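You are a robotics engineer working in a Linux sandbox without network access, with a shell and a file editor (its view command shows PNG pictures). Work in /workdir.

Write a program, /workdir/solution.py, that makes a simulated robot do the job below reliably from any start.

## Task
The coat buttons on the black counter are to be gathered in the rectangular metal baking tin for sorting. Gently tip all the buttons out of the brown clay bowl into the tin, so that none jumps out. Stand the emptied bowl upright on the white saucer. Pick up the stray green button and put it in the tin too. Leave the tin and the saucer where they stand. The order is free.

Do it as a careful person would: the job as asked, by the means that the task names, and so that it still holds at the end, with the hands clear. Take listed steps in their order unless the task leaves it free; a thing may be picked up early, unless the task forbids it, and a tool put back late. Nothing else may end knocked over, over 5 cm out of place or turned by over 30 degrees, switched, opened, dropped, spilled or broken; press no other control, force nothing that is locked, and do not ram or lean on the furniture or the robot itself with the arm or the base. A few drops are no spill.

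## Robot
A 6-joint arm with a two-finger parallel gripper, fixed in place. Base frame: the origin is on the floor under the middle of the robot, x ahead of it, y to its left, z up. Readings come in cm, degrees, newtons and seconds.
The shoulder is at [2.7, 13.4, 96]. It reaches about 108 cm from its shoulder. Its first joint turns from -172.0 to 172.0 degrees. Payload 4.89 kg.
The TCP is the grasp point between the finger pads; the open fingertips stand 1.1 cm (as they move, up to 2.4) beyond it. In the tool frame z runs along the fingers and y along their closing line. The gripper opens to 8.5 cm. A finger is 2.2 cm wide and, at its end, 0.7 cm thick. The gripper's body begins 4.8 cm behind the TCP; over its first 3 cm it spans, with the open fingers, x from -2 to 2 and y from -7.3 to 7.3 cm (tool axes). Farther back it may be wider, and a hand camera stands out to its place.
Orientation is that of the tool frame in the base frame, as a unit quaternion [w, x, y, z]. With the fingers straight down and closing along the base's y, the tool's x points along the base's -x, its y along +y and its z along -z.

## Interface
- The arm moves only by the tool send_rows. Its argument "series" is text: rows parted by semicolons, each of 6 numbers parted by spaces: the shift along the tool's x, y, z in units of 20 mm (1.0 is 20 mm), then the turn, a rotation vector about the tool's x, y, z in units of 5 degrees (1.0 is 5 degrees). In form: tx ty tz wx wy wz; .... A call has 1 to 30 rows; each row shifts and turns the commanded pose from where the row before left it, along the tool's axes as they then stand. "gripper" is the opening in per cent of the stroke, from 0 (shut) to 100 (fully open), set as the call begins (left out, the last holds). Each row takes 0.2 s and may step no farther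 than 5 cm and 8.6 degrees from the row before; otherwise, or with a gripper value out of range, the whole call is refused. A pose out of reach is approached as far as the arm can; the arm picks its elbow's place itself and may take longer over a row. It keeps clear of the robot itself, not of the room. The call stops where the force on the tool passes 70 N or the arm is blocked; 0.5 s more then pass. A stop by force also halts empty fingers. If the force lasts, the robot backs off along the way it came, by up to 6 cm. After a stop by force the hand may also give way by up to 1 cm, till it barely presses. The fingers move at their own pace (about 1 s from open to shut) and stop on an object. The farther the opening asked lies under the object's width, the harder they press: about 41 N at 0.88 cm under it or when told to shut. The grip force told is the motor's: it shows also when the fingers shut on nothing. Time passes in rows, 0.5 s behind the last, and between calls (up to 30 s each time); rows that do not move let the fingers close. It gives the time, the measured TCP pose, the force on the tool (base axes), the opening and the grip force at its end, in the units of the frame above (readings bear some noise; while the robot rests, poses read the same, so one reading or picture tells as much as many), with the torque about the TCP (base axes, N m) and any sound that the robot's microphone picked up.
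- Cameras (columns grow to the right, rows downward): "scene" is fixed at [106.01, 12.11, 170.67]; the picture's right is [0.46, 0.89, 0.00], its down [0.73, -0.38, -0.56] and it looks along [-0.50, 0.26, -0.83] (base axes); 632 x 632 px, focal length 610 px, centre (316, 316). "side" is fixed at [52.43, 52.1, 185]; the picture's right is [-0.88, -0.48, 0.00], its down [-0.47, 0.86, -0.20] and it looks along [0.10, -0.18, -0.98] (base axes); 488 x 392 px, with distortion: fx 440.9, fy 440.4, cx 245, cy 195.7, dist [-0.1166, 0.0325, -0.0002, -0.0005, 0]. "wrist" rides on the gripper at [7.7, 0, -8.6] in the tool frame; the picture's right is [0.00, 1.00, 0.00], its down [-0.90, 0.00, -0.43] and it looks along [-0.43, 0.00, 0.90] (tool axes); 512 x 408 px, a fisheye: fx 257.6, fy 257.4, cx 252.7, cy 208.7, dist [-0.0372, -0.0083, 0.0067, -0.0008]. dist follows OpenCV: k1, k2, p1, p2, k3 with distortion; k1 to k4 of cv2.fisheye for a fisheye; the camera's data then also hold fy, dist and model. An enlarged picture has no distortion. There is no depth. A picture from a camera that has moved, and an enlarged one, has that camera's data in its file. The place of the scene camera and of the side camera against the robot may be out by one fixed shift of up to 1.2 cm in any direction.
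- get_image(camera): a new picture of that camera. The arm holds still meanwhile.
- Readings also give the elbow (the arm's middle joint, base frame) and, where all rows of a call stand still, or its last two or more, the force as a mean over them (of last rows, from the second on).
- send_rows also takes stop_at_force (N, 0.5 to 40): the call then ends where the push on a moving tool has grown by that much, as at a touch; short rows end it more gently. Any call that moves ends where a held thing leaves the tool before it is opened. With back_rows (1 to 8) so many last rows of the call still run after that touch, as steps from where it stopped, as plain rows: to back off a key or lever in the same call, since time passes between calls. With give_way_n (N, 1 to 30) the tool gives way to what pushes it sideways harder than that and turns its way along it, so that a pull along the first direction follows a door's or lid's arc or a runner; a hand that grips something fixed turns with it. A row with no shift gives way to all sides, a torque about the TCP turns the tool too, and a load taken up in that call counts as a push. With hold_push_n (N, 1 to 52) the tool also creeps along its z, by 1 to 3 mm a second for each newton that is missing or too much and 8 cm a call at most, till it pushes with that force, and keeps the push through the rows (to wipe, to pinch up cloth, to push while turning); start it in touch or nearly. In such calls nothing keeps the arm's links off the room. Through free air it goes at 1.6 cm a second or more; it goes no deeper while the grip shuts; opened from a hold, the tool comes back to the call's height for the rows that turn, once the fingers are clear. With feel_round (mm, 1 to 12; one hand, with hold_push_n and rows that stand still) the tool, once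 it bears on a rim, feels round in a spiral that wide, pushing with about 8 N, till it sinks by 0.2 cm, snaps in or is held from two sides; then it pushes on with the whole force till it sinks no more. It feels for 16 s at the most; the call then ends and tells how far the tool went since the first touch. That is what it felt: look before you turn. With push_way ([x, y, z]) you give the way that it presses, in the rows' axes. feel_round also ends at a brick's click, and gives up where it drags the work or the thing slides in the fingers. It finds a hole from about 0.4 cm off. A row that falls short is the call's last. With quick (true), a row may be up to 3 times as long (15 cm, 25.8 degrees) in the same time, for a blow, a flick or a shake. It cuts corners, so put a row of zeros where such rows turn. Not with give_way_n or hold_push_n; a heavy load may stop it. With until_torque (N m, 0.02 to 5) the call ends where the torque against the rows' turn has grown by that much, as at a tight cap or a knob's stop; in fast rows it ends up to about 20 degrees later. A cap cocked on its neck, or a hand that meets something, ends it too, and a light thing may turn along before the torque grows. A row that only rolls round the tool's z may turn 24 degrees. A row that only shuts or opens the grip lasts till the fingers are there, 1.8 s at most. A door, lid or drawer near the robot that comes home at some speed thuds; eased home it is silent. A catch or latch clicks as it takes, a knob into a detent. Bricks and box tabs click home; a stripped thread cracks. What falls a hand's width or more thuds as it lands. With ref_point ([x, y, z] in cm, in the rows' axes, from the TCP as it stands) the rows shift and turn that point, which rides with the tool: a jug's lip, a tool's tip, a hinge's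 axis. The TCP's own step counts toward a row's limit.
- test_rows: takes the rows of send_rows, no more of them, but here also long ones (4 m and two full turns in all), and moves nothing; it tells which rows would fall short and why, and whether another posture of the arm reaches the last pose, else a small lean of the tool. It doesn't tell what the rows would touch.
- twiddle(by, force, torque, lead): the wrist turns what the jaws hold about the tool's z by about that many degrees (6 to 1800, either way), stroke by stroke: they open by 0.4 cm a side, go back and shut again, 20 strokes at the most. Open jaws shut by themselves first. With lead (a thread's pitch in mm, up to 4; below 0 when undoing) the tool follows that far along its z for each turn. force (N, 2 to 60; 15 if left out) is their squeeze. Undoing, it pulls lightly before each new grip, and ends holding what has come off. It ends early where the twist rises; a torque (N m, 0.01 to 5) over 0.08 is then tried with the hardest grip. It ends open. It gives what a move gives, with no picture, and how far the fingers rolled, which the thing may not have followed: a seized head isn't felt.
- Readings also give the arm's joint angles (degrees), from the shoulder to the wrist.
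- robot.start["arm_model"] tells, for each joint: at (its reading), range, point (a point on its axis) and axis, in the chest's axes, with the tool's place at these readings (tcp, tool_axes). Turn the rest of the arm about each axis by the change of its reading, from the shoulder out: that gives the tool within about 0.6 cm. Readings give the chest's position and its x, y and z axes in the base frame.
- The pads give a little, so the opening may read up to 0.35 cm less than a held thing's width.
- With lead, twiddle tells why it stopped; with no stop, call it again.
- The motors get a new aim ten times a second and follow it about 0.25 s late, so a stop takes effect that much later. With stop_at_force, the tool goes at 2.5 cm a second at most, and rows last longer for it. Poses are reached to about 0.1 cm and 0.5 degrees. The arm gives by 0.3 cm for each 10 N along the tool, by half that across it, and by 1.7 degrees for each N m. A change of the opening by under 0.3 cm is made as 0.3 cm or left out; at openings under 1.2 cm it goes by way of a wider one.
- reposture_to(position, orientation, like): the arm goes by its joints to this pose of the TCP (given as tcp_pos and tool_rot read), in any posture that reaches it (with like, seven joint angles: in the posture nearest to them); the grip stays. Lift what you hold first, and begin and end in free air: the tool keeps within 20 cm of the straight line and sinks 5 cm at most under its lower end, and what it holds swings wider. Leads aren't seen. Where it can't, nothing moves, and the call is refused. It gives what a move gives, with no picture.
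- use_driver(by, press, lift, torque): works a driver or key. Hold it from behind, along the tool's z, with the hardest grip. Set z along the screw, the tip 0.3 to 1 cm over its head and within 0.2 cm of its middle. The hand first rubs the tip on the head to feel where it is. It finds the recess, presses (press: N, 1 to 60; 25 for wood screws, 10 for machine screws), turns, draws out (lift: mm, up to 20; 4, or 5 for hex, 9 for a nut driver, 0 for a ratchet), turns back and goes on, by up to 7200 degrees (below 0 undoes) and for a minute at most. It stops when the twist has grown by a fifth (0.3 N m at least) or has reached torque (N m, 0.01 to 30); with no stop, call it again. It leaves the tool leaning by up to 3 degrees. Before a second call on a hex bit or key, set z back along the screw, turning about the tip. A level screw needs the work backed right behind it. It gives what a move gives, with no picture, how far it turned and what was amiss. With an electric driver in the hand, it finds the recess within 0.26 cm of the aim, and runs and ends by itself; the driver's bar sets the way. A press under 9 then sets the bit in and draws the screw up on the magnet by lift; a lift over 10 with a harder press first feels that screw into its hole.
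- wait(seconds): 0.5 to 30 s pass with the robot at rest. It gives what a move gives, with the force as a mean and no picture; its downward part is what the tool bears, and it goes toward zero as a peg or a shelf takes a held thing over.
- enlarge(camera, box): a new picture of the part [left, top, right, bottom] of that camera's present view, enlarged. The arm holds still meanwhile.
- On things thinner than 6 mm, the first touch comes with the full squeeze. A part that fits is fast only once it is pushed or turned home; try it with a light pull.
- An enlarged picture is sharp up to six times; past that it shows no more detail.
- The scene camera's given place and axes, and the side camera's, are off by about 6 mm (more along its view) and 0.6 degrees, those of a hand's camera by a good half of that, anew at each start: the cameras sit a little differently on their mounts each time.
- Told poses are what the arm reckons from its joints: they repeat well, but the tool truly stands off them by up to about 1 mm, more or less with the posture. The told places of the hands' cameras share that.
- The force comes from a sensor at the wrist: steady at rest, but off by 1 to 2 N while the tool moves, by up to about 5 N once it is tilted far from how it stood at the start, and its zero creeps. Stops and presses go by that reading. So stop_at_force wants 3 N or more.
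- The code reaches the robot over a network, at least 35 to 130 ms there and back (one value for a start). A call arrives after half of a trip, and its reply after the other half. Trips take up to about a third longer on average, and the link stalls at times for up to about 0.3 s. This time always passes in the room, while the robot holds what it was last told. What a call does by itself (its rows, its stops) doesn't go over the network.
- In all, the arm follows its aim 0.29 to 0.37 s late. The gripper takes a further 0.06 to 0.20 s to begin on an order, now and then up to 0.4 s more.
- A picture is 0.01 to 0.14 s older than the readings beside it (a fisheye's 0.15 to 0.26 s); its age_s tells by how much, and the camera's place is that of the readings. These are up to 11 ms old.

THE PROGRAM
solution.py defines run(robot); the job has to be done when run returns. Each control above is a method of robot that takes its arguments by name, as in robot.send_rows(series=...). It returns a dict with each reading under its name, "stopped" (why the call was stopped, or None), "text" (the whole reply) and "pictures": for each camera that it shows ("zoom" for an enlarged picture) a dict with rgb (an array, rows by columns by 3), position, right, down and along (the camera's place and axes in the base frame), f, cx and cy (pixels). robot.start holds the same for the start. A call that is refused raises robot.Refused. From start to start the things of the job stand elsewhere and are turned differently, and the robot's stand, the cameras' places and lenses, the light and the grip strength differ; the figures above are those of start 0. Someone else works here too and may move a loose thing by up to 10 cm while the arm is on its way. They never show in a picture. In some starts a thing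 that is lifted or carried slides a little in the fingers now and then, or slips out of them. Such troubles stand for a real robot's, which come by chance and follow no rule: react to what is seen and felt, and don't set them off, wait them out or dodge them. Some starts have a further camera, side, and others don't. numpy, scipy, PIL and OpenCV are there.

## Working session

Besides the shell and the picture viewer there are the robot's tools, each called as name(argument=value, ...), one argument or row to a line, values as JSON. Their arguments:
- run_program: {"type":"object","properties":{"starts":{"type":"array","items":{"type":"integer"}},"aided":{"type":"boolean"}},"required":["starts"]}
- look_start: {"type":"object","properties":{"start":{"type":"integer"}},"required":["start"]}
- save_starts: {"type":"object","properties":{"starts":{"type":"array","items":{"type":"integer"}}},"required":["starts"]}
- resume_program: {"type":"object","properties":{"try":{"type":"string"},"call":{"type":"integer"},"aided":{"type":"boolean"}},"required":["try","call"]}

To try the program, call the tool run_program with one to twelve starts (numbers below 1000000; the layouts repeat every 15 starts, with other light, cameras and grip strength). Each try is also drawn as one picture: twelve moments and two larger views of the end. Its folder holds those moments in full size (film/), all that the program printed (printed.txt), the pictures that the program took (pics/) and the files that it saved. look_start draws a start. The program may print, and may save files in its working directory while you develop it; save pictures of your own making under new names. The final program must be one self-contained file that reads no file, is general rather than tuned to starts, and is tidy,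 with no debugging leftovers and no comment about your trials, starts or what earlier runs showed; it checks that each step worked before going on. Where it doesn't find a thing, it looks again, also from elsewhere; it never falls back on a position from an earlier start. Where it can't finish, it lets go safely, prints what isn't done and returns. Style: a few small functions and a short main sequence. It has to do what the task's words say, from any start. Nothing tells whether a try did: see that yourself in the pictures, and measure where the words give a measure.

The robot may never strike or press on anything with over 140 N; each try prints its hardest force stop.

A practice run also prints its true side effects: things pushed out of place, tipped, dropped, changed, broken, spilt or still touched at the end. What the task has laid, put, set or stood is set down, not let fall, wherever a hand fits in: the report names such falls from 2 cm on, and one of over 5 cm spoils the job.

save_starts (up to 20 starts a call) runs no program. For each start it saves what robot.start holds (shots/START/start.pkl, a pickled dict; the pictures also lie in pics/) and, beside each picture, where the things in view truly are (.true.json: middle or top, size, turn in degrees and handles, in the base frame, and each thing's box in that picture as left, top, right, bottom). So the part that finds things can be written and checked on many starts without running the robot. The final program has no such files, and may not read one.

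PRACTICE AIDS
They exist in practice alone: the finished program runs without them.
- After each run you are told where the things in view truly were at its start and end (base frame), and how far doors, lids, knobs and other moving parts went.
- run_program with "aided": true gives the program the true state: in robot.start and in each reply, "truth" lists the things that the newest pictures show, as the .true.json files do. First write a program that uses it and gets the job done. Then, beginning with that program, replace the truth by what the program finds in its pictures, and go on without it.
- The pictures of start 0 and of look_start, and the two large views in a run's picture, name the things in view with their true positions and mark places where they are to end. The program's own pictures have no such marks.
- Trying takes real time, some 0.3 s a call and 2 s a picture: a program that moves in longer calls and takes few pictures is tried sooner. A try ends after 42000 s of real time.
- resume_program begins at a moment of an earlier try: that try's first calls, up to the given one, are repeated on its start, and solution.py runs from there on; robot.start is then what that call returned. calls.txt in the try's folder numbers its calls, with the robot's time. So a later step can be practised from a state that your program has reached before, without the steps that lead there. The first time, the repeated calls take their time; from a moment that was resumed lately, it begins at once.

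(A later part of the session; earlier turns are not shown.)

```bash
cd /workdir && wc -l main.py && sed -n 1,330p main.py
```

```text
619 main.py
"""Gather the coat buttons in the baking tin and stand the emptied bowl on the saucer.

Lengths are in cm, angles in degrees. A thing's pose has its origin under its middle, at its foot.
Things are found by fitting their outlines to the pictures; heights are confirmed by touch.
"""
from collections import namedtuple
from contextlib import suppress

import cv2
import numpy as np
from scipy.ndimage import gaussian_filter1d, map_coordinates, maximum_filter
from scipy.optimize import least_squares
from scipy.spatial.transform import Rotation

UP = np.array([0.0, 0.0, 1.0])
COUNTER = 80.5                               # nominal height of the counter
SHOULDER = np.array([6.0, 0.0, 96.0])        # where the arm's first two axes meet
ARM_REACH = 80.3                             # shoulder to wrist, with the elbow still bent
BOWL_LIP = np.array([6.2, 0.0, 5.4])
BOWL_HEEL = np.array([3.2, 0.0, 0.0])
BOWL_SLANT = 29.0                            # the wall's angle from the vertical
BOWL_BODY = np.array([(r * np.cos(a), r * np.sin(a), z) for r, z in ((3.3, 0), (5, 2.5), (6.3, 5.4))
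                      for a in np.radians(range(0, 360, 15))])
CAMERA_BODY = np.array([(x, y, z) for x, z in ((6, -7.5), (9.5, -6.5)) for y in (-2.5, 2.5)])
TIN_FLOOR = 0.4
SAUCER_FLOOR = 0.5
CARRY = 6.5                                  # a height that clears the tin and the bowl
PINCH_GAP = 3.7                              # opening before a grasp


Fit = namedtuple("Fit", "pose score")


class Trouble(Exception):
    """A step did not work; the job looks again and goes on from what it sees."""


# ---------------------------------------------------------------- geometry

class Pose(namedtuple("Pose", "p R")):
    def __matmul__(self, other):
        return Pose(self.place(other.p), self.R @ other.R)

    def place(self, points):
        return self.p + np.asarray(points) @ self.R.T

    def local(self, points):
        return (points - self.p) @ self.R

    def inverse(self):
        return Pose(-self.p @ self.R, self.R.T)

    def shifted(self, by):
        return Pose(self.p + by, self.R)


def turn(x=0.0, y=0.0, z=0.0):
    return Rotation.from_rotvec([x, y, z], degrees=True).as_matrix()


def spin(matrix):
    return Rotation.from_matrix(matrix).as_rotvec(degrees=True)


def toward(angle):
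    return turn(z=angle)[:, 0]


def heading(point):
    return np.degrees(np.arctan2(point[1] - SHOULDER[1], point[0] - SHOULDER[0]))


def apart(a, b):
    return np.linalg.norm((a - b)[..., :2], axis=-1)


def upright(point, yaw=0.0):
    return Pose(point, turn(z=yaw))


def facing(point, swing=0.0):
    """An upright pose at the point whose x runs outward along the arm, swung by an angle."""
    return upright(point, heading(point) - 8 + swing)


def drawn_back(pose):
    """The pose taken toward the robot, away from the tall things at the back of the counter."""
    return pose.shifted(-np.clip(apart(pose.p, SHOULDER) - 72, 0, 10) * toward(heading(pose.p)))


def fingertip(opening):
    """How far the fingertips stand beyond the TCP; they swing on an arc."""
    return np.sqrt(5.715 ** 2 - (opening / 2 - 0.49) ** 2) - 3.3


def hand_outline(opening):
    """The corners of each finger and of the gripper's body, in the tool frame."""
    gap, tip = opening / 2, fingertip(opening)
    finger = [(1.1, gap, tip), (1.1, gap + 0.8, tip), (1.1, gap, -4), (1.4, gap + 1.6, -3)]
    body = [(1.4, side * y, z) for y, z in ((gap + 2, -2.5), (7, -6), (7, -9)) for side in (-1, 1)]
    parts = [np.array(finger), np.array(finger) * [1, -1, 1], np.array(body)]
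    return [np.vstack([part, part * [-1, 1, 1]]) for part in parts]


def in_reach(pose):
    wrist = pose.place([0, 0, -24.2])
    side = toward(heading(wrist) - np.degrees(np.arcsin(13.4 / apart(wrist, SHOULDER))) + 90)
    link = np.cross(pose.R[:, 2], side)
    return np.linalg.norm(wrist - 13.4 * side - 10 * link / np.linalg.norm(link) - SHOULDER) < ARM_REACH


# ---------------------------------------------------------------- seeing

def whiteness(rgb):
    return 10 * np.sqrt(np.maximum(2 * rgb.min(-1) - rgb.max(-1), 0) + 10) - 32


def greyness(rgb):
    return np.minimum(whiteness(rgb), 40)


def redness(rgb):
    red, green, blue = np.moveaxis(rgb, -1, 0)
    return np.clip(red - green - 0.8 * np.maximum(green - blue, 0), 0, 40)


def greenness(rgb):
    return np.maximum(rgb[..., 1] - rgb[..., ::2].max(-1), 0)


class Shape:
    """A rounded rectangle or circle at some height, repeated at each of its middles.

    Its colour measure is over `least` inside it and falls by `step` across its edge, which is
    looked for over the distance `grain`; a fit is believed from the score `sure` on. A wall
    under it, at `slant` from the vertical, hides that edge on the side where the wall is seen.
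    """

    def __init__(self, name, size, corner, height, colour, least, step, grain, sure, middles=((0, 0),), slant=90):
        self.name, self.corner, self.height = name, corner, height
        self.colour, self.least, self.step, self.grain, self.sure = colour, least, step, grain, sure
        self.core = np.array(size) / 2 - corner
        self.oblong = size[0] > size[1]
        angles = np.linspace(0, 2 * np.pi, 2001) + 1e-6
        ring = np.c_[np.cos(angles), np.sin(angles)]
        ring = np.sign(ring) * self.core + corner * ring
        along = np.r_[0, np.cumsum(np.linalg.norm(np.diff(ring, axis=0), axis=1))]
        ring = np.transpose([np.interp(np.arange(96) / 96 * along[-1], along, c) for c in ring.T])
        out = np.c_[(ring - ring.clip(-self.core, self.core)) / corner, np.zeros(96)]
        self.normals = np.vstack([out for _ in middles])
        self.wall = self.normals * np.cos(np.radians(slant)) - UP * np.sin(np.radians(slant))
        self.points = np.vstack([np.c_[ring + m, np.full(96, height)] for m in middles])
        self.inner = np.vstack([np.c_[ring * s + m, np.full(96, height)] for m in middles for s in (0.3, 0.55, 0.8)])

    def outside(self, pose, points):
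        """The level distance of points from the outline, negative inside it."""
        beyond = np.abs(pose.local(points)[..., :2]) - self.core
        return np.linalg.norm(np.maximum(beyond, 0), axis=-1) + np.minimum(beyond.max(-1), 0) - self.corner


TIN = Shape("tin", (31.2, 21.2), 2.5, 4.0, greyness, 25, 10, 1.5, 0.55)
BOWL = Shape("bowl", (12.3, 12.3), 6.15, 5.35, redness, 6, 5, 1.0, 0.62, slant=BOWL_SLANT)
SAUCER = Shape("saucer", (11.2, 11.2), 5.6, 1.3, whiteness, 50, 25, 1.0, 0.8)
BUTTON = Shape("green button", (2.2, 2.2), 1.1, 0.3, greenness, 10, 8, 0.5, 0.7)
THINGS = (TIN, BOWL, SAUCER, BUTTON)


class View:
    """A picture with its camera's model; `free` marks the pixels that may show the counter."""

    def __init__(self, picture):
        self.camera = picture
        self.pose = Pose(np.array(picture["position"]), np.transpose([picture[k] for k in ("right", "down", "along")]))
        self.rgb = cv2.GaussianBlur(picture["rgb"].astype(np.float32), (0, 0), 0.7)
        self.free = np.zeros(self.rgb.shape[:2], np.uint8)
        self.free[2:-2, 2:-2] = 1
        if picture.get("model") == "fisheye":
            rows, cols = np.indices(self.free.shape)
            self.free[np.hypot(cols - picture["cx"], rows - picture["cy"]) > 1.04 * picture["f"]] = 0

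    def project(self, points):
        camera = self.camera
        x, y, z = np.moveaxis(self.pose.local(points), -1, 0)
        r = np.hypot(x, y) + 1e-9
        k = camera.get("dist", np.zeros(4))
        if camera.get("model") == "fisheye":
            t = np.minimum(np.arctan2(r, z), 1.5)
            s = t * np.polyval([k[3], k[2], k[1], k[0], 1], t * t) / r
        else:
            t = np.tan(np.minimum(np.arctan2(r, z), 1.0))
            s = t * np.polyval([k[1], k[0], 1], t * t) / r
        return np.stack([camera["cx"] + camera["f"] * s * x, camera["cy"] + camera.get("fy", camera["f"]) * s * y], -1)

    def hide(self, points):
        """Leave out what the hull of these points covers."""
        hull = cv2.convexHull(self.project(points).astype(np.int32))
        cv2.fillConvexPoly(self.free, hull, 0)
        cv2.polylines(self.free, [hull], True, 0, 7)

    def shows(self, pixels):
        return sample(self.free, pixels, 0) > 0


def sample(image, pixels, order=1):
    return map_coordinates(image, [pixels[..., 1], pixels[..., 0]], order=order, mode="nearest")


def candidates(view, shape, guess, span, count):
    """The poses within span of the guess where the edges, as seen from above, best match the outline."""
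    cell = shape.grain / 3
    half = int(apart(shape.points, 0).max() / cell) + 2
    ticks = np.arange(-int(span / cell) - half, int(span / cell) + half + 1) * cell
    pixels = view.project(guess.place(np.stack(np.broadcast_arrays(ticks[None], ticks[:, None], shape.height), -1)))
    top = cv2.GaussianBlur(sample(shape.colour(view.rgb), pixels), (0, 0), 1.2)
    slope = np.dstack(np.gradient(np.maximum(top, shape.least / 3))[::-1]) * view.shows(pixels)[..., None]
    slope = (slope / (np.linalg.norm(slope, axis=2, keepdims=True) + shape.step / 4)).astype(np.float32)
    swing = min(2 * span, 88) * shape.oblong
    turns, matches = [turn(z=yaw) for yaw in np.arange(-swing, swing + 1, 4)], []
    for rotation in turns:
        cols, rows = np.rint((shape.points @ rotation.T)[:, :2] / cell).astype(int).T + half
        stencil = np.zeros((2 * half + 1, 2 * half + 1, 2), np.float32)
        np.add.at(stencil, (rows, cols), -(shape.normals @ rotation.T)[:, :2])
        matches.append(cv2.matchTemplate(slope, stencil, cv2.TM_CCORR))
    best, which = np.max(matches, 0), np.argmax(matches, 0)
    peaks = np.argwhere((best == maximum_filter(best, 7)) & (best > 0.12 * len(shape.points)))
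    return [guess @ Pose(np.array([ticks[j + half], ticks[i + half], 0]), turns[which[i, j]])
            for i, j in sorted(peaks, key=lambda ij: -best[tuple(ij)])[:count]]


def fit(view, shape, start, slack, pivot=None):
    """Draw the outline onto the picture's edges; slack is its likely shift and turn in the pivot's frame.

    Returns the pose and a score from 0 to 1 for how well edge and colour agree with it.
    """
    def moved(x):
        return pivot @ Pose(x[:3] * slack[:3], turn(*x[3:] * slack[3:])) @ pivot.inverse() @ start

    def misses(x):
        return np.sum((view.project(moved(x).place(shape.points)) - edge) * out, axis=1)[good] / tolerance

    pivot = pivot or upright(start.p)
    image, x, each = shape.colour(view.rgb), np.zeros(6), np.arange(len(shape.points))
    for reach in (1.0, 0.6, 0.4):
        pose = moved(x)
        pixels = view.project(pose.place(shape.points))
        along = (view.project(pose.place(shape.points + 0.1 * np.cross(UP, shape.normals))) - pixels) / 0.1
        out = along[:, ::-1] * [-1, 1] / (np.linalg.norm(along, axis=1, keepdims=True) + 1e-9)
        grain = shape.grain * np.median(np.linalg.norm(along, axis=1))
        width, tolerance = max(reach * grain, 1.5), 0.12 * grain + 0.4
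        steps = np.arange(-int(3 * width) - 6, int(3 * width) + 7) / 2
        profile = sample(image, pixels[:, None] + steps[:, None] * out[:, None])
        fall = -gaussian_filter1d(profile, 1.5, axis=1, order=1) * np.exp(-0.5 * (steps / width) ** 2)
        k = np.argmax(fall, axis=1).clip(6, len(steps) - 7)
        edge = pixels + steps[k, None] * out
        sharp = np.sum((pose.local(view.pose.p) - shape.points) * shape.wall, axis=1) < 0
        shown = sharp & view.shows(pixels) & view.shows(edge)
        good = shown & (profile[each, k - 6] - profile[each, k + 6] > shape.step)
        x = least_squares(lambda x: np.r_[misses(x), x], x, loss="cauchy", max_nfev=20).x
    inner = view.project(moved(x).place(shape.inner))
    inner = inner[view.shows(inner)]
    filled = np.sum(sample(image, inner) > shape.least) / max(len(inner), 1)
    return Fit(moved(x), filled * np.sum(np.abs(misses(x)) < 1.5) / max(shown.sum(), 0.45 * len(each)))


def find(view, shape, guess, span):
    """The best believable fit of a thing at the guess's height and within span of it, or None."""
    slack = np.array([5, 5, 0.3 * shape.grain, 0, 0, 10 * shape.oblong])
    fits = []
    for start in [guess] + candidates(view, shape, guess, span, 6):
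        pose, score = fit(view, shape, start, slack)
        ray, rise = pose.p + shape.height * UP - view.pose.p, guess.p[2] - pose.p[2]
        if score > shape.sure and abs(rise) < 1.5 + 0.03 * np.linalg.norm(ray):
            fits.append(Fit(pose.shifted(ray * rise / ray[2]), score))
    return max(fits, key=lambda f: f.score + 0.15 * (apart(f.pose.p, guess.p) < 1.2), default=None)


def camera_offset(picture, hand, opening):
    """How far the hand camera sits off its told place (tool axes), by the light sides of the finger pads."""
    middles = [(side * (opening / 2 + 0.42), 0) for side in (-1, 1)]
    pads = Shape("pads", (0.5, 3.5), 0.05, 0, whiteness, 20, 10, 0.25, 0.6, middles)
    face = Pose(np.array([1.1, 0, fingertip(opening) - 1.85]), np.roll(np.eye(3), 1, axis=0))
    view = View(picture)
    view.pose = (hand @ face).inverse() @ view.pose
    fits = [fit(view, pads, start, np.array([1, 1, 1, 0, 0, 0]))
            for depth in (-0.5, 0, 0.5) for start in candidates(view, pads, upright(depth * UP), 1.6, 1)]
    pose, score = max(fits, key=lambda f: f.score, default=(None, 0))
    return -face.R @ pose.p if score > pads.sure else None


def agreed(fits):
    """The best of the fits that a second one bears out, or None."""
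    borne = [f for f in fits if sum(apart(f.pose.p, other.pose.p) < 3.5 for other in fits) > 1]
    return max(borne, key=lambda f: f.score, default=None)


def holds_buttons(view, bowl):
    """Whether something that is not clay shows on the part of the bowl's floor that is in view."""
    floor = np.array([(x, y, 0.7) for x in np.arange(-3, 3, 0.2) for y in np.arange(-3, 3, 0.2) if np.hypot(x, y) < 3])
    sight = bowl.local(view.pose.p) - floor
    at_rim = floor + sight * (BOWL.height - 0.7) / sight[:, 2:]
    pixels = view.project(bowl.place(floor[apart(at_rim, 0) < BOWL_LIP[0] - 0.9]))
    pale = sample((view.rgb[..., 1:].max(-1) + 2) / (view.rgb[..., 0] + 5), pixels[view.shows(pixels)])
    return np.sum(pale > 0.75) > 0.05 * len(floor)


# ---------------------------------------------------------------- moving

class Arm:
    """The robot, moved through poses in the base frame."""

    def __init__(self, robot):
        self.robot, self.offsets = robot, []
        self.read(robot.start)

    def read(self, reply):
        self.pose = Pose(np.array(reply["tcp_pos"]), Rotation.from_quat(np.roll(reply["tool_rot"], -1)).as_matrix())
        self.opening = reply["gripper_width"]
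        return reply["stopped"]

    def follow(self, goals, step, swing, **options):
        """Go through the goals by at most step and swing a row; returns why the arm stopped, if it did."""
        path = [self.pose]
        for goal in goals:
            last = path[-1]
            shift, angle = goal.p - last.p, spin(last.R.T @ goal.R)
            count = int(max(np.linalg.norm(shift) / step, np.linalg.norm(angle) / swing)) + 1
            path += [Pose(last.p + t * shift, last.R @ turn(*t * angle)) for t in np.arange(1, count + 1) / count]
        path += 2 * path[-1:]
        for i in range(1, len(path), 30):
            poses = [self.pose] + path[i:i + 30]
```

```bash
cd /workdir && sed -n 330,700p main.py; cat dev.py; cat stress.py
```

```text
            poses = [self.pose] + path[i:i + 30]
            rows = [a.inverse() @ b for a, b in zip(poses, poses[1:])]
            series = ";".join(" ".join(f"{v:.5f}" for v in (*row.p / 2, *spin(row.R) / 5)) for row in rows)
            try:
                stopped = self.read(self.robot.send_rows(series=series, **options))
            except self.robot.Refused as refusal:
                stopped = f"refused: {refusal}"
            if stopped:
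                return stopped
            if np.linalg.norm(self.pose.p - poses[-1].p) > 1.5:
                return "the arm fell short"
        return None

    def move(self, *goals, step=2.5, swing=5.0, **options):
        stopped = self.follow(goals, step, swing, **options)
        if stopped:
            raise Trouble(stopped)

    def touch(self, depth):
        """Sink slowly until something bears."""
        stopped = self.follow([self.pose.shifted(-depth * UP)], 0.12, 5.0, stop_at_force=4)
        if "force" not in (stopped or ""):
            raise Trouble(stopped or "felt nothing under the hand")

    def grip(self, opening):
        self.read(self.robot.send_rows(series="0 0 0 0 0 0", gripper=round(100 * opening / 8.5)))

    def view(self, camera="wrist"):
        picture = self.robot.get_image(camera=camera)["pictures"][camera]
        view = View(picture)
        if camera == "wrist":
            offset = camera_offset(picture, self.pose, self.opening) if self.opening > 3 else None
            if offset is not None:
                self.offsets.append(offset)
            view.pose = view.pose.shifted(self.pose.R @ np.median(self.offsets or [np.zeros(3)], axis=0))
            for part in hand_outline(self.opening):
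                view.hide(self.pose.place(part))
        return view


def button_grip(lean):
    """The hand on a button, in its frame: leaning outward, with the low corner of the fingertips beside it."""
    rotation = turn(y=180 - lean)
    return Pose(-rotation @ [0.85, 0, fingertip(2.2)], rotation)


def bowl_grip():
    """The hand on the bowl, in its frame: the fingers along the near wall, one on each side of it."""
    rotation = turn(y=180 - BOWL_SLANT) @ turn(z=-90)
    return Pose([-5.9, 0, 5.4] + 0.7 * rotation[:, 2], rotation)


def tipped(tin, tilt, height, swing=0.0):
    """The bowl tipped with its lip over the tin's middle and its lowest point at a height.

    It pours to the arm's right, which keeps the wrist bent and over the front of the counter.
    """
    yaw = 0.55 * heading(tin.p) - 76
    rotation = turn(z=yaw + swing) @ turn(y=tilt)
    lip, heel = rotation @ BOWL_LIP, rotation @ BOWL_HEEL
    upstream = 3 * (toward(yaw) @ tin.R[:, 0]) ** 2 * toward(yaw)
    return Pose(tin.p - upstream - lip + (height + max(lip[2] - heel[2], 0)) * UP, rotation)


# ---------------------------------------------------------------- the job

class Job:
    """Where the things were last seen, what the hand holds, and the steps of the work."""

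    def __init__(self, robot):
        self.arm = Arm(robot)
        self.at, self.held, self.grasp, self.emptied = {}, None, None, False
        self.fixed_cameras = [name for name in robot.start["pictures"] if name != "wrist"]
        scene = View(robot.start["pictures"]["scene"])
        eye, along = scene.pose.p, scene.pose.R[:, 2]
        self.middle = upright(eye + along * (COUNTER - eye[2]) / along[2])
        glimpses = [find(scene, shape, self.middle, 55) for shape in THINGS]
        self.aim = np.median([heading(f.pose.p) for f in glimpses if f] + [heading(self.middle.p)])

    def load(self):
        """The pose of what is held."""
        return self.arm.pose @ self.grasp.inverse()

    def travel(self, goal):
        """Rise clear of the things on the counter, then go to the goal along the counter's front."""
        points = self.arm.pose.place(np.vstack(hand_outline(self.arm.opening)))
        if self.held is BOWL:
            points = self.load().place(BOWL_BODY)
        rise = COUNTER + CARRY - points[:, 2].min()
        if rise > 1:
            self.arm.move(self.arm.pose.shifted(rise * UP), step=1.0)
        detour = [drawn_back(self.arm.pose), drawn_back(goal)] if apart(self.arm.pose.p, goal.p) > 15 else []
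        self.arm.move(*detour, goal, step=2.0 if self.held else 3.0)

    def withdraw(self, swing=0.0):
        """Go high over the front of the counter, from where the hand camera sees most of it."""
        self.travel(facing(SHOULDER + 60 * toward(self.aim + swing) + 18 * UP) @ Pose(0 * UP, turn(y=158)))

    def views(self):
        """Views of the counter from one place after another."""
        for swing in (-8, 10, 28, -26):
            self.withdraw(swing)
            yield self.arm.view()
        for camera in self.fixed_cameras:
            yield self.arm.view(camera)

    def survey(self, *shapes):
        """Look until two views agree on each thing; one that stays hidden keeps the place it was last seen at."""
        fits = {shape: [] for shape in shapes}
        for view in self.views():
            for shape in list(fits):
                guess, span = (self.at[shape], 20) if shape in self.at else (self.middle, 55)
                fits[shape] += filter(None, [find(view, shape, guess, span)])
                if agreed(fits[shape]):
                    self.at[shape] = agreed(fits.pop(shape)).pose
            if not fits:
                return

    def place_of(self, shape):
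        if shape not in self.at:
            raise Trouble(f"the {shape.name} is not found")
        return self.at[shape]

    def look(self):
        """A view from the hand; a held bowl is followed as it slides between the pads, and then left out."""
        view = self.arm.view()
        if self.held is BOWL:
            bowl, score = fit(view, BOWL, self.load(), np.array([0.5, 0.05, 0.7, 2, 4, 2]), self.arm.pose)
            if score > 0.4:
                self.grasp = bowl.inverse() @ self.arm.pose
            view.hide(self.load().place(BOWL_BODY))
        return view

    def sight(self, shape, station):
        """Find a thing near its last place from the station, or else from higher up."""
        for height in (0, 12):
            self.travel(station.shifted(height * UP))
            seen = find(self.look(), shape, self.at[shape], 14)
            if seen:
                self.at[shape] = seen.pose
                return seen.pose
        raise Trouble(f"the {shape.name} is not where it was")

    def approach(self, shape, stations):
        """Look from each hand pose that stations(place) gives; start over if the thing has been moved."""
        for _ in range(5):
            expected = self.place_of(shape)
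            if all(apart(self.sight(shape, station).p, expected.p) < 1.5 for station in stations(expected)):
                self.arm.move(stations(self.at[shape])[-1])
                return self.at[shape]
        raise Trouble(f"the {shape.name} does not stay put")

    def best_grip(self, shape, pose, grips):
        """The first way to grip the thing that is in reach and leaves room beside the other things."""
        def room(way):
            hand = way[0] @ way[1]
            if not (in_reach(hand) and in_reach(hand.shifted(8 * UP))):
                return -1
            points = hand.place(np.vstack([*hand_outline(PINCH_GAP), CAMERA_BODY]))
            gaps = [np.maximum(np.abs(other.outside(place, points)), points[:, 2] - place.p[2] - other.height).min()
                    for other, place in self.at.items() if other not in (shape, BUTTON)]
            return min(gaps + [2.0])

        ways = [(facing(pose.p, swing), grip) for swing in (0, 20, -20, 40, -40, 65, -65) for grip in grips]
        way = max(ways, key=room)
        if room(way) < 0:
            raise Trouble(f"the {shape.name} is out of reach")
        return way

    def shut(self, shape, pose, widths):
        self.arm.grip(0)
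        if not widths[0] < self.arm.opening < widths[1]:
            raise Trouble(f"the fingers missed the {shape.name}")
        self.held, self.grasp, self.at[shape] = shape, pose.inverse() @ self.arm.pose, pose

    def set_down(self, place):
        """Lower what is held onto the place until it bears."""
        self.arm.move(place.shifted(1.5 * UP) @ self.grasp, step=0.5, stop_at_force=5)
        self.arm.touch(3.0)
        self.at[self.held] = place

    def release(self):
        self.arm.grip(PINCH_GAP)
        self.held = None
        self.arm.move(self.arm.pose.shifted(-5 * self.arm.pose.R[:, 2]), step=1.0)

    def pick_button(self):
        def way(button):
            return self.best_grip(BUTTON, button, [button_grip(lean) for lean in range(8, 31, 2)])

        def stations(button):
            pose, grip = way(button)
            return [pose.shifted((CARRY + 1) * UP) @ grip]

        self.arm.grip(PINCH_GAP)
        pose, grip = way(self.approach(BUTTON, stations))
        self.arm.move(pose.shifted(1.5 * UP) @ grip, step=0.5, stop_at_force=5)
        self.arm.touch(3.0)
        self.shut(BUTTON, pose, (1.7, 2.6))

    def pick_bowl(self):
        def stations(bowl):
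            pose, grip = self.best_grip(BOWL, bowl, [bowl_grip()])
            hand = pose @ grip
            return [hand.shifted(12 * UP), hand.shifted(-6 * hand.R[:, 2])]

        self.arm.grip(PINCH_GAP)
        pose, grip = self.best_grip(BOWL, self.approach(BOWL, stations), [bowl_grip()])
        self.arm.move(pose @ grip, step=0.5, stop_at_force=5)
        self.shut(BOWL, pose, (0.15, 1.2))

    def gather_button(self):
        def spot(tin):
            point = tin.place([6 * np.sign(tin.local(origin.p)[0]), 0, TIN_FLOOR])
            return upright(point, heading(point) - heading(origin.p) + spin(origin.R)[2])

        self.survey(*THINGS)
        if TIN.outside(self.place_of(TIN), self.place_of(BUTTON).p) < -1:
            return
        self.pick_button()
        origin = self.at[BUTTON]
        tin = self.approach(TIN, lambda tin: [spot(tin).shifted((CARRY + 1) * UP) @ self.grasp])
        self.set_down(spot(tin))
        self.release()
        seen = find(self.look(), BUTTON, spot(tin), 8)
        if not seen or TIN.outside(tin, seen.pose.p) > -1:
            raise Trouble("the green button is not seen in the tin")

    def pour(self):
        def tip(poses, **pace):
            self.arm.move(*[tipped(tin, *pose) @ self.grasp for pose in poses], **pace)

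        for last in (108, 120):
            tin = self.approach(TIN, lambda tin: [tipped(tin, 25, CARRY, 20) @ self.grasp])
            tip([(40, 5.2), (50, 3.2), (60, 1.8)], step=0.5, swing=3, stop_at_force=10)
            tip([(66, 1.6), (72, 1.4)] + [(tilt, 1.2) for tilt in range(78, last + 1, 6)] + 8 * [(last, 1.2)],
                swing=1.6, stop_at_force=10)
            tip([(tilt, CARRY) for tilt in range(last, 45, -15)] + [(25, CARRY, 20)], step=1.5)
            if not holds_buttons(self.arm.view(), self.load()):
                self.emptied = True
                return
        raise Trouble("buttons stay in the bowl")

    def stand_bowl(self):
        saucer = self.approach(SAUCER, lambda saucer: [facing(saucer.p + CARRY * UP) @ self.grasp])
        place = facing(saucer.p + SAUCER_FLOOR * UP)
        self.set_down(place)
        self.release()
        self.travel(place.shifted(12 * UP) @ bowl_grip())
        seen = find(self.look(), BOWL, place, 8)
        if not seen or apart(seen.pose.p, saucer.p) > 1.3:
            raise Trouble("the bowl is not in the middle of the saucer")

    def empty_bowl(self):
        self.survey(TIN, BOWL, SAUCER)
        for shape in (TIN, SAUCER):
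            self.place_of(shape)
        self.pick_bowl()
        if not self.emptied:
            self.pour()
        self.stand_bowl()

    def let_go(self):
        """Put what is still held back where it was taken from, and free the hand."""
        if self.held and self.arm.opening > 0.15:
            with suppress(Trouble):
                self.travel(self.at[self.held].shifted(CARRY * UP) @ self.grasp)
            with suppress(Trouble):
                self.arm.touch(2 * CARRY)
        else:
            self.at.pop(self.held, None)
        with suppress(Trouble):
            self.release()


def run(robot):
    job = Job(robot)
    steps = [(job.gather_button, "the green button is not in the tin"),
             (job.empty_bowl, "the bowl does not stand emptied on the saucer"),
             (job.withdraw, "the hand is not clear")]
    for step, undone in steps:
        for _ in range(4):
            try:
                step()
                break
            except Trouble as trouble:
                print("Trouble:", trouble)
                job.let_go()
        else:
            print("Not done:", undone)


import pickle, traceback, time
class Log:
    def __init__(s,r): s.r=r; s.start=r.start; s.Refused=r.Refused; s.log=[('start',{},r.start)]
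    def __getattr__(s,n):
        def f(**k):
            rep=getattr(s.r,n)(**k); s.log.append((n,k,rep)); return rep
        return f
_run=run
def run(robot):
    global find, fit, holds_buttons
    robot=Log(robot); notes=[]
    _find,_fit,_hb=find,fit,holds_buttons
    def find(view,shape,centre,span):
        r=_find(view,shape,centre,span); notes.append((len(robot.log)-1,'find',shape.name,span,[(r[0].p,r[0].R,r[1])] if r else [])); return r
    def fit(view,shape,start,slack,pivot=None):
        r=_fit(view,shape,start,slack,pivot)
        if pivot is not None: notes.append((len(robot.log)-1,'held',shape.name,0,[(r[0].p,r[0].R,r[1])]))
        return r
    t=time.process_time()
    try: _run(robot)
    except Exception: traceback.print_exc()
    print('calls',len(robot.log),'cpu %.0f'%(time.process_time()-t))
    pickle.dump((robot.log,notes),open('log.pkl','wb'))


import os
_seed=[0]
_survey=Job.survey
_rng=None
def survey(self,*shapes):
    _survey(self,*shapes)
    global _rng
    if _rng is None: _rng=np.random.default_rng(int(abs(self.arm.robot.start['tcp_pos'][0]*1000)))
    self.n=getattr(self,'n',0)+1
    if self.n<=2:
        for sh in ((BUTTON,TIN) if self.n==1 else (BOWL,TIN,SAUCER)):
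            p=self.at[sh]; a=heading(p.p)+_rng.uniform(100,260) if apart(p.p,SHOULDER)>74 else heading(p.p)+_rng.uniform(50,310)
            self.at[sh]=Pose(p.p+_rng.uniform(6,10)*toward(a),turn(z=_rng.uniform(-15,15))@p.R)
Job.survey=survey
```

```bash
cd /workdir && cp main.py solution.py && python -m pyflakes solution.py 2>/dev/null; awk 'length>120{print FILENAME": "FNR": "length}' solution.py; python -c "import solution; print('ok')"
```

```text
ok
```

run_program(
  starts=[105,106,107,108,109,110,111,112],
)

```text
start 105: the program ran to its end; ended at 134 s after 52 calls; force stops 0; side effects: none; picture: runs/010_start105/film.png
truly, at the start (base frame, cm): clay bowl middle [80.8, 23.1, 83.2], turned -169.0 degrees; baking tin middle [54.4, 51.6, 82.5], turned -45.0 degrees; coat button middle [82.4, 22.9, 81.1], turned -168.0 degrees; coat button middle [79.5, 22.3, 81.1], turned -168.0 degrees; coat button middle [80.4, 25.0, 81.1], turned -168.0 degrees; saucer middle [85.4, 44.5, 81.2], turned -132.0 degrees; coat button middle [96.1, 37.4, 80.7], turned -74.0 degrees
truly, at the end (base frame, cm): clay bowl middle [85.3, 44.5, 83.8], turned -156.0 degrees; baking tin middle [54.4, 51.6, 82.5], turned -45.0 degrees; coat button middle [54.4, 51.2, 81.1], turned 13.0 degrees; coat button middle [57.4, 37.6, 82.0], turned -78.0 degrees; coat button middle [58.2, 43.3, 81.1], turned 54.0 degrees; saucer middle [85.4, 44.5, 81.2], turned -132.0 degrees; coat button middle [58.6, 47.3, 81.1], turned -56.0 degrees
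truly, parts that move: blender dial turns from 0 (shut) to 100 (open) degrees: 0 at the start, 0 to 0 on the way, 0 at the end; blender rotor turns from 0 (shut) to 360 (open) degrees: 0 at the start, 0 to 0 on the way, 0 at the end; coffee maker switch turns from -12 (shut) to 12 (open) degrees: -12 at the start, -12 to -12 on the way, -12 at the end; coffee maker lid turns from 0 (shut) to 93 (open) degrees: -0 at the start, -0 to -0 on the way, -0 at the end; corner cupboard door bolt slides from 0 (shut) to 30 (open) mm: 0 at the start, 0 to 0 on the way, 0 at the end; corner cupboard latch turns from 0 (shut) to 90 (open) degrees: -0 at the start, -0 to -0 on the way, -0 at the end; rice cooker key slides from 0 (shut) to 12 (open) mm: -0 at the start, -0 to -0 on the way, -0 at the end

start 106: the program ran to its end; ended at 128 s after 53 calls; force stops 0; side effects: none; picture: runs/010_start106/film.png
truly, at the start (base frame, cm): clay bowl middle [70.4, 37.6, 83.2], turned 104.0 degrees; baking tin middle [42.8, 59.2, 82.5], turned -59.0 degrees; coat button middle [70.3, 36.1, 81.1], turned 104.0 degrees; coat button middle [69.6, 39.0, 81.1], turned 104.0 degrees; coat button middle [72.3, 38.1, 81.1], turned 104.0 degrees; saucer middle [89.0, 32.9, 81.2], turned 152.0 degrees; coat button middle [77.3, 23.0, 80.7], turned 93.0 degrees
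truly, at the end (base frame, cm): clay bowl middle [89.2, 32.7, 83.8], turned 101.0 degrees; baking tin middle [42.8, 59.2, 82.5], turned -59.0 degrees; coat button middle [46.0, 58.1, 81.1], turned 111.0 degrees; coat button middle [54.9, 51.9, 81.1], turned -77.0 degrees; coat button middle [41.8, 57.8, 81.1], turned 112.0 degrees; saucer middle [89.0, 32.9, 81.2], turned 152.0 degrees; coat button middle [46.0, 54.1, 81.1], turned 125.0 degrees; blender dial middle [84.9, 49.8, 87.2], turned to 0.0 degrees (shut 0.0, open 100.0); blender lid middle [90.9, 57.6, 120.3], turned -36.0 degrees; blender jug middle [88.5, 59.6, 107.9], turned 141.0 degrees
truly, parts that move: coffee maker lid turns from 0 (shut) to 93 (open) degrees: -0 at the start, -0 to -0 on the way, -0 at the end; blender dial turns from 0 (shut) to 100 (open) degrees: 0 at the start, 0 to 0 on the way, 0 at the end; coffee maker switch turns from -12 (shut) to 12 (open) degrees: -12 at the start, -12 to -12 on the way, -12 at the end; blender rotor turns from 0 (shut) to 360 (open) degrees: 0 at the start, 0 to 0 on the way, 0 at the end; corner cupboard latch turns from 0 (shut) to 90 (open) degrees: -0 at the start, -0 to -0 on the way, -0 at the end; corner cupboard door bolt slides from 0 (shut) to 30 (open) mm: 0 at the start, 0 to 0 on the way, 0 at the end; rice cooker key slides from 0 (shut) to 12 (open) mm: -0 at the start, -0 to -0 on the way, -0 at the end; rice cooker lid turns from 0 (shut) to 84 (open) degrees: -0 at the start, -0 to -0 on the way, -0 at the end

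start 107: the program ran to its end; ended at 147 s after 60 calls; force stops 0; side effects: none; picture: runs/010_start107/film.png
truly, at the start (base frame, cm): clay bowl middle [77.0, 13.4, 83.2], turned -148.0 degrees; baking tin middle [34.6, 65.9, 82.5], turned 51.0 degrees; coat button middle [78.5, 13.7, 81.1], turned -148.0 degrees; coat button middle [76.0, 12.1, 81.1], turned -148.0 degrees; coat button middle [76.0, 15.0, 81.1], turned -148.0 degrees; saucer middle [53.9, 44.5, 81.2], turned -120.0 degrees; coat button middle [64.1, 33.1, 80.7], turned 150.0 degrees
truly, at the end (base frame, cm): clay bowl middle [53.8, 44.4, 83.8], turned -117.0 degrees; baking tin middle [34.6, 65.9, 82.5], turned 51.0 degrees; coat button middle [35.8, 65.3, 81.1], turned -33.0 degrees; coat button middle [39.3, 62.2, 81.1], turned 108.0 degrees; coat button middle [44.2, 72.0, 81.1], turned -25.0 degrees; saucer middle [53.9, 44.5, 81.2], turned -119.0 degrees; coat button middle [30.9, 61.2, 81.1], turned -172.0 degrees; coffee maker lid middle [73.3, 70.4, 111.3], turned to -0.0 degrees (shut 0.0, open 93.0); blender jug middle [85.0, 56.0, 107.9], turned 141.0 degrees; coffee carafe middle [70.8, 65.2, 90.4], turned -99.0 degrees; coffee maker switch middle [66.2, 61.1, 82.1], turned to -12.0 degrees (shut -12.0, open 12.0); blender lid middle [87.4, 54.0, 120.3], turned -36.0 degrees; blender dial middle [81.4, 46.2, 87.2], turned to 0.0 degrees (shut 0.0, open 100.0); lid middle [56.4, 84.3, 115.5], turned -39.0 degrees; blender rotor middle [87.3, 54.1, 98.7], turned to 0.0 degrees (shut 0.0, open 360.0)
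truly, parts that move: coffee maker lid turns from 0 (shut) to 93 (open) degrees: -0 at the start, -0 to -0 on the way, -0 at the end; blender dial turns from 0 (shut) to 100 (open) degrees: 0 at the start, 0 to 0 on the way, 0 at the end; blender rotor turns from 0 (shut) to 360 (open) degrees: 0 at the start, 0 to 0 on the way, 0 at the end; coffee maker switch turns from -12 (shut) to 12 (open) degrees: -12 at the start, -12 to -12 on the way, -12 at the end; corner cupboard door bolt slides from 0 (shut) to 30 (open) mm: 0 at the start, 0 to 0 on the way, 0 at the end; corner cupboard latch turns from 0 (shut) to 90 (open) degrees: -0 at the start, -0 to -0 on the way, -0 at the end; rice cooker key slides from 0 (shut) to 12 (open) mm: -0 at the start, -0 to -0 on the way, -0 at the end; rice cooker lid turns from 0 (shut) to 84 (open) degrees: -0 at the start, -0 to -0 on the way, -0 at the end

start 108: the program ran to its end; ended at 134 s after 53 calls; force stops 0; side effects: none; picture: runs/010_start108/film.png
truly, at the start (base frame, cm): clay bowl middle [76.4, 16.9, 83.2], turned -157.0 degrees; baking tin middle [41.8, 51.8, 82.5], turned 139.0 degrees; coat button middle [78.0, 17.0, 81.1], turned -157.0 degrees; coat button middle [75.2, 15.9, 81.1], turned -157.0 degrees; coat button middle [75.7, 18.7, 81.1], turned -157.0 degrees; saucer middle [65.5, 32.5, 81.2], turned 136.0 degrees; coat button middle [93.0, 26.5, 80.7], turned -89.0 degrees
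truly, at the end (base frame, cm): clay bowl middle [65.5, 32.4, 83.8], turned -142.0 degrees; baking tin middle [41.8, 51.8, 82.5], turned 139.0 degrees; coat button middle [40.8, 52.2, 81.1], turned -77.0 degrees; coat button middle [45.0, 49.8, 81.1], turned 8.0 degrees; coat button middle [43.3, 53.8, 81.1], turned -31.0 degrees; saucer middle [65.5, 32.4, 81.2], turned 136.0 degrees; coat button middle [47.0, 47.3, 81.1], turned -63.0 degrees; blender jug middle [88.5, 52.5, 107.9], turned 141.0 degrees; blender lid middle [90.9, 50.5, 120.3], turned -36.0 degrees; blender dial middle [84.9, 42.7, 87.2], turned to 0.0 degrees (shut 0.0, open 100.0); blender rotor middle [90.9, 50.6, 98.7], turned to 0.0 degrees (shut 0.0, open 360.0); coffee maker lid middle [76.8, 66.9, 111.3], turned to -0.0 degrees (shut 0.0, open 93.0); coffee maker switch middle [69.7, 57.5, 82.1], turned to -12.0 degrees (shut -12.0, open 12.0); coffee carafe middle [74.3, 61.7, 90.4], turned -99.0 degrees
truly, parts that move: blender dial turns from 0 (shut) to 100 (open) degrees: 0 at the start, 0 to 0 on the way, 0 at the end; blender rotor turns from 0 (shut) to 360 (open) degrees: 0 at the start, 0 to 0 on the way, 0 at the end; coffee maker lid turns from 0 (shut) to 93 (open) degrees: -0 at the start, -0 to -0 on the way, -0 at the end; coffee maker switch turns from -12 (shut) to 12 (open) degrees: -12 at the start, -12 to -12 on the way, -12 at the end; sandwich press plate turns from 0 (shut) to 100 (open) degrees: -0 at the start, -0 to -0 on the way, -0 at the end; rice cooker key slides from 0 (shut) to 12 (open) mm: -0 at the start, -0 to -0 on the way, -0 at the end; corner cupboard latch turns from 0 (shut) to 90 (open) degrees: -0 at the start, -0 to -0 on the way, -0 at the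 end; corner cupboard door bolt slides from 0 (shut) to 30 (open) mm: 0 at the start, 0 to 0 on the way, 0 at the end

start 109: the program ran to its end; ended at 136 s after 55 calls; force stops 0; side effects: none; picture: runs/010_start109/film.png
truly, at the start (base frame, cm): clay bowl middle [70.9, 26.5, 83.2], turned -17.0 degrees; baking tin middle [39.6, 65.5, 82.5], turned 150.0 degrees; coat button middle [69.6, 27.4, 81.1], turned -16.0 degrees; coat button middle [72.5, 26.6, 81.1], turned -16.0 degrees; coat button middle [70.4, 24.7, 81.1], turned -16.0 degrees; saucer middle [72.8, 50.5, 81.2], turned 133.0 degrees; coat button middle [84.6, 27.9, 80.7], turned -51.0 degrees
truly, at the end (base frame, cm): clay bowl middle [72.9, 50.5, 83.8], turned -2.0 degrees; baking tin middle [39.6, 65.5, 82.5], turned 150.0 degrees; coat button middle [44.4, 69.4, 81.1], turned -88.0 degrees; coat button middle [39.9, 66.2, 81.1], turned 103.0 degrees; coat button middle [38.2, 62.7, 81.1], turned 180.0 degrees; saucer middle [72.9, 50.5, 81.2], turned 133.0 degrees; coat button middle [44.9, 62.5, 81.1], turned -12.0 degrees; blender dial middle [81.4, 53.3, 87.2], turned to 0.0 degrees (shut 0.0, open 100.0); blender jug middle [85.0, 63.1, 107.9], turned 141.0 degrees; blender lid middle [87.4, 61.1, 120.3], turned -36.0 degrees; blender rotor middle [87.3, 61.2, 98.7], turned to 0.0 degrees (shut 0.0, open 360.0)
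truly, parts that move: blender dial turns from 0 (shut) to 100 (open) degrees: 0 at the start, 0 to 0 on the way, 0 at the end; coffee maker lid turns from 0 (shut) to 93 (open) degrees: -0 at the start, -0 to -0 on the way, -0 at the end; coffee maker switch turns from -12 (shut) to 12 (open) degrees: -12 at the start, -12 to -12 on the way, -12 at the end; blender rotor turns from 0 (shut) to 360 (open) degrees: 0 at the start, 0 to 0 on the way, 0 at the end; sandwich press plate turns from 0 (shut) to 100 (open) degrees: -0 at the start, -0 to -0 on the way, -0 at the end; rice cooker key slides from 0 (shut) to 12 (open) mm: -0 at the start, -0 to -0 on the way, -0 at the end; corner cupboard latch turns from 0 (shut) to 90 (open) degrees: -0 at the start, -0 to -0 on the way, -0 at the end; corner cupboard door bolt slides from 0 (shut) to 30 (open) mm: 0 at the start, 0 to 0 on the way, 0 at the end

start 110: the program ran to its end; ended at 127 s after 52 calls; force stops 0; side effects: none; picture: runs/010_start110/film.png
truly, at the start (base frame, cm): clay bowl middle [65.5, 33.0, 83.2], turned 51.0 degrees; baking tin middle [43.8, 55.2, 82.5], turned -45.0 degrees; coat button middle [64.1, 32.1, 81.1], turned 51.0 degrees; coat button middle [66.0, 34.4, 81.1], turned 51.0 degrees; coat button middle [67.0, 31.7, 81.1], turned 51.0 degrees; saucer middle [72.1, 48.7, 81.2], turned 157.0 degrees; coat button middle [78.2, 23.1, 80.7], turned -149.0 degrees
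truly, at the end (base frame, cm): clay bowl middle [72.0, 48.7, 83.8], turned 56.0 degrees; baking tin middle [43.8, 55.2, 82.5], turned -45.0 degrees; coat button middle [46.7, 46.6, 81.1], turned 41.0 degrees; coat button middle [44.1, 55.8, 81.1], turned 157.0 degrees; coat button middle [44.6, 53.4, 81.1], turned 46.0 degrees; saucer middle [72.0, 48.7, 81.2], turned 158.0 degrees; coat button middle [48.1, 51.0, 81.1], turned -117.0 degrees; blender dial middle [81.4, 53.3, 87.2], turned to 0.0 degrees (shut 0.0, open 100.0); blender lid middle [87.4, 61.1, 120.3], turned -36.0 degrees; blender jug middle [85.0, 63.1, 107.9], turned 141.0 degrees; blender rotor middle [87.3, 61.2, 98.7], turned to 0.0 degrees (shut 0.0, open 360.0)
truly, parts that move: blender dial turns from 0 (shut) to 100 (open) degrees: 0 at the start, 0 to 0 on the way, 0 at the end; coffee maker lid turns from 0 (shut) to 93 (open) degrees: -0 at the start, -0 to -0 on the way, -0 at the end; coffee maker switch turns from -12 (shut) to 12 (open) degrees: -12 at the start, -12 to -12 on the way, -12 at the end; blender rotor turns from 0 (shut) to 360 (open) degrees: 0 at the start, 0 to 0 on the way, 0 at the end; sandwich press plate turns from 0 (shut) to 100 (open) degrees: -0 at the start, -0 to -0 on the way, -0 at the end; corner cupboard latch turns from 0 (shut) to 90 (open) degrees: -0 at the start, -0 to -0 on the way, -0 at the end; corner cupboard door bolt slides from 0 (shut) to 30 (open) mm: 0 at the start, 0 to 0 on the way, 0 at the end; rice cooker key slides from 0 (shut) to 12 (open) mm: -0 at the start, -0 to -0 on the way, -0 at the end

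start 111: the program ran to its end; ended at 132 s after 53 calls; force stops 0; side effects: none; picture: runs/010_start111/film.png
truly, at the start (base frame, cm): clay bowl middle [74.6, 21.9, 83.2], turned -130.0 degrees; baking tin middle [42.5, 60.9, 82.5], turned 150.0 degrees; coat button middle [75.9, 22.7, 81.1], turned -130.0 degrees; coat button middle [74.0, 20.4, 81.1], turned -130.0 degrees; coat button middle [73.1, 23.1, 81.1], turned -130.0 degrees; saucer middle [74.5, 47.6, 81.2], turned 41.0 degrees; coat button middle [84.1, 10.8, 80.7], turned 88.0 degrees
truly, at the end (base frame, cm): clay bowl middle [74.4, 47.5, 83.8], turned -113.0 degrees; baking tin middle [42.5, 60.9, 82.5], turned 150.0 degrees; coat button middle [42.8, 61.2, 81.1], turned 51.0 degrees; coat button middle [48.5, 64.0, 81.1], turned -116.0 degrees; coat button middle [46.3, 58.6, 81.3], turned 54.0 degrees; saucer middle [74.4, 47.6, 81.2], turned 41.0 degrees; coat button middle [47.8, 57.6, 81.1], turned 135.0 degrees; blender dial middle [81.4, 53.3, 87.2], turned to 0.0 degrees (shut 0.0, open 100.0); blender lid middle [87.4, 61.1, 120.3], turned -36.0 degrees; blender jug middle [85.0, 63.1, 107.9], turned 141.0 degrees; blender rotor middle [87.3, 61.2, 98.7], turned to 0.0 degrees (shut 0.0, open 360.0)
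truly, parts that move: blender dial turns from 0 (shut) to 100 (open) degrees: 0 at the start, 0 to 0 on the way, 0 at the end; coffee maker lid turns from 0 (shut) to 93 (open) degrees: -0 at the start, -0 to -0 on the way, -0 at the end; coffee maker switch turns from -12 (shut) to 12 (open) degrees: -12 at the start, -12 to -12 on the way, -12 at the end; sandwich press plate turns from 0 (shut) to 100 (open) degrees: -0 at the start, -0 to -0 on the way, -0 at the end; corner cupboard door bolt slides from 0 (shut) to 30 (open) mm: 0 at the start, 0 to 0 on the way, 0 at the end; corner cupboard latch turns from 0 (shut) to 90 (open) degrees: -0 at the start, -0 to -0 on the way, -0 at the end; blender rotor turns from 0 (shut) to 360 (open) degrees: 0 at the start, 0 to 0 on the way, 0 at the end; rice cooker key slides from 0 (shut) to 12 (open) mm: -0 at the start, -0 to -0 on the way, -0 at the end

start 112: the program ran to its end; ended at 132 s after 52 calls; force stops 0; side effects: none; picture: runs/010_start112/film.png
truly, at the start (base frame, cm): clay bowl middle [61.5, 46.2, 83.2], turned 104.0 degrees; baking tin middle [40.0, 65.8, 82.5], turned 128.0 degrees; coat button middle [61.4, 44.7, 81.1], turned 104.0 degrees; coat button middle [60.7, 47.6, 81.1], turned 104.0 degrees; coat button middle [63.4, 46.7, 81.1], turned 104.0 degrees; saucer middle [81.5, 41.6, 81.2], turned -51.0 degrees; coat button middle [74.6, 48.9, 80.7], turned 103.0 degrees; white side plate middle [-22.7, 65.1, 90.6], turned -46.0 degrees
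truly, at the end (base frame, cm): clay bowl middle [81.4, 41.6, 83.8], turned 80.0 degrees; baking tin middle [40.0, 65.8, 82.5], turned 128.0 degrees; coat button middle [42.3, 61.5, 81.4], turned 42.0 degrees; coat button middle [43.6, 66.9, 81.1], turned -132.0 degrees; coat button middle [40.7, 64.8, 81.1], turned 128.0 degrees; saucer middle [81.4, 41.6, 81.2], turned -51.0 degrees; coat button middle [43.6, 61.0, 81.1], turned 127.0 degrees; blender jug middle [85.0, 63.1, 107.9], turned 141.0 degrees; blender lid middle [87.4, 61.1, 120.3], turned -36.0 degrees; blender dial middle [81.4, 53.3, 87.2], turned to 0.0 degrees (shut 0.0, open 100.0); coffee maker lid middle [73.3, 77.5, 111.3], turned to -0.0 degrees (shut 0.0, open 93.0); blender rotor middle [87.3, 61.2, 98.7], turned to 0.0 degrees (shut 0.0, open 360.0)
truly, parts that move: blender dial turns from 0 (shut) to 100 (open) degrees: 0 at the start, 0 to 0 on the way, 0 at the end; blender rotor turns from 0 (shut) to 360 (open) degrees: 0 at the start, 0 to 0 on the way, 0 at the end; coffee maker lid turns from 0 (shut) to 93 (open) degrees: -0 at the start, -0 to -0 on the way, -0 at the end; coffee maker switch turns from -12 (shut) to 12 (open) degrees: -12 at the start, -12 to -12 on the way, -12 at the end; corner cupboard door bolt slides from 0 (shut) to 30 (open) mm: 0 at the start, 0 to 0 on the way, 0 at the end; corner cupboard latch turns from 0 (shut) to 90 (open) degrees: -0 at the start, -0 to -0 on the way, -0 at the end; rice cooker key slides from 0 (shut) to 12 (open) mm: -0 at the start, -0 to -0 on the way, -0 at the end; rice cooker lid turns from 0 (shut) to 84 (open) degrees: -0 at the start, -0 to -0 on the way, -0 at the end
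```

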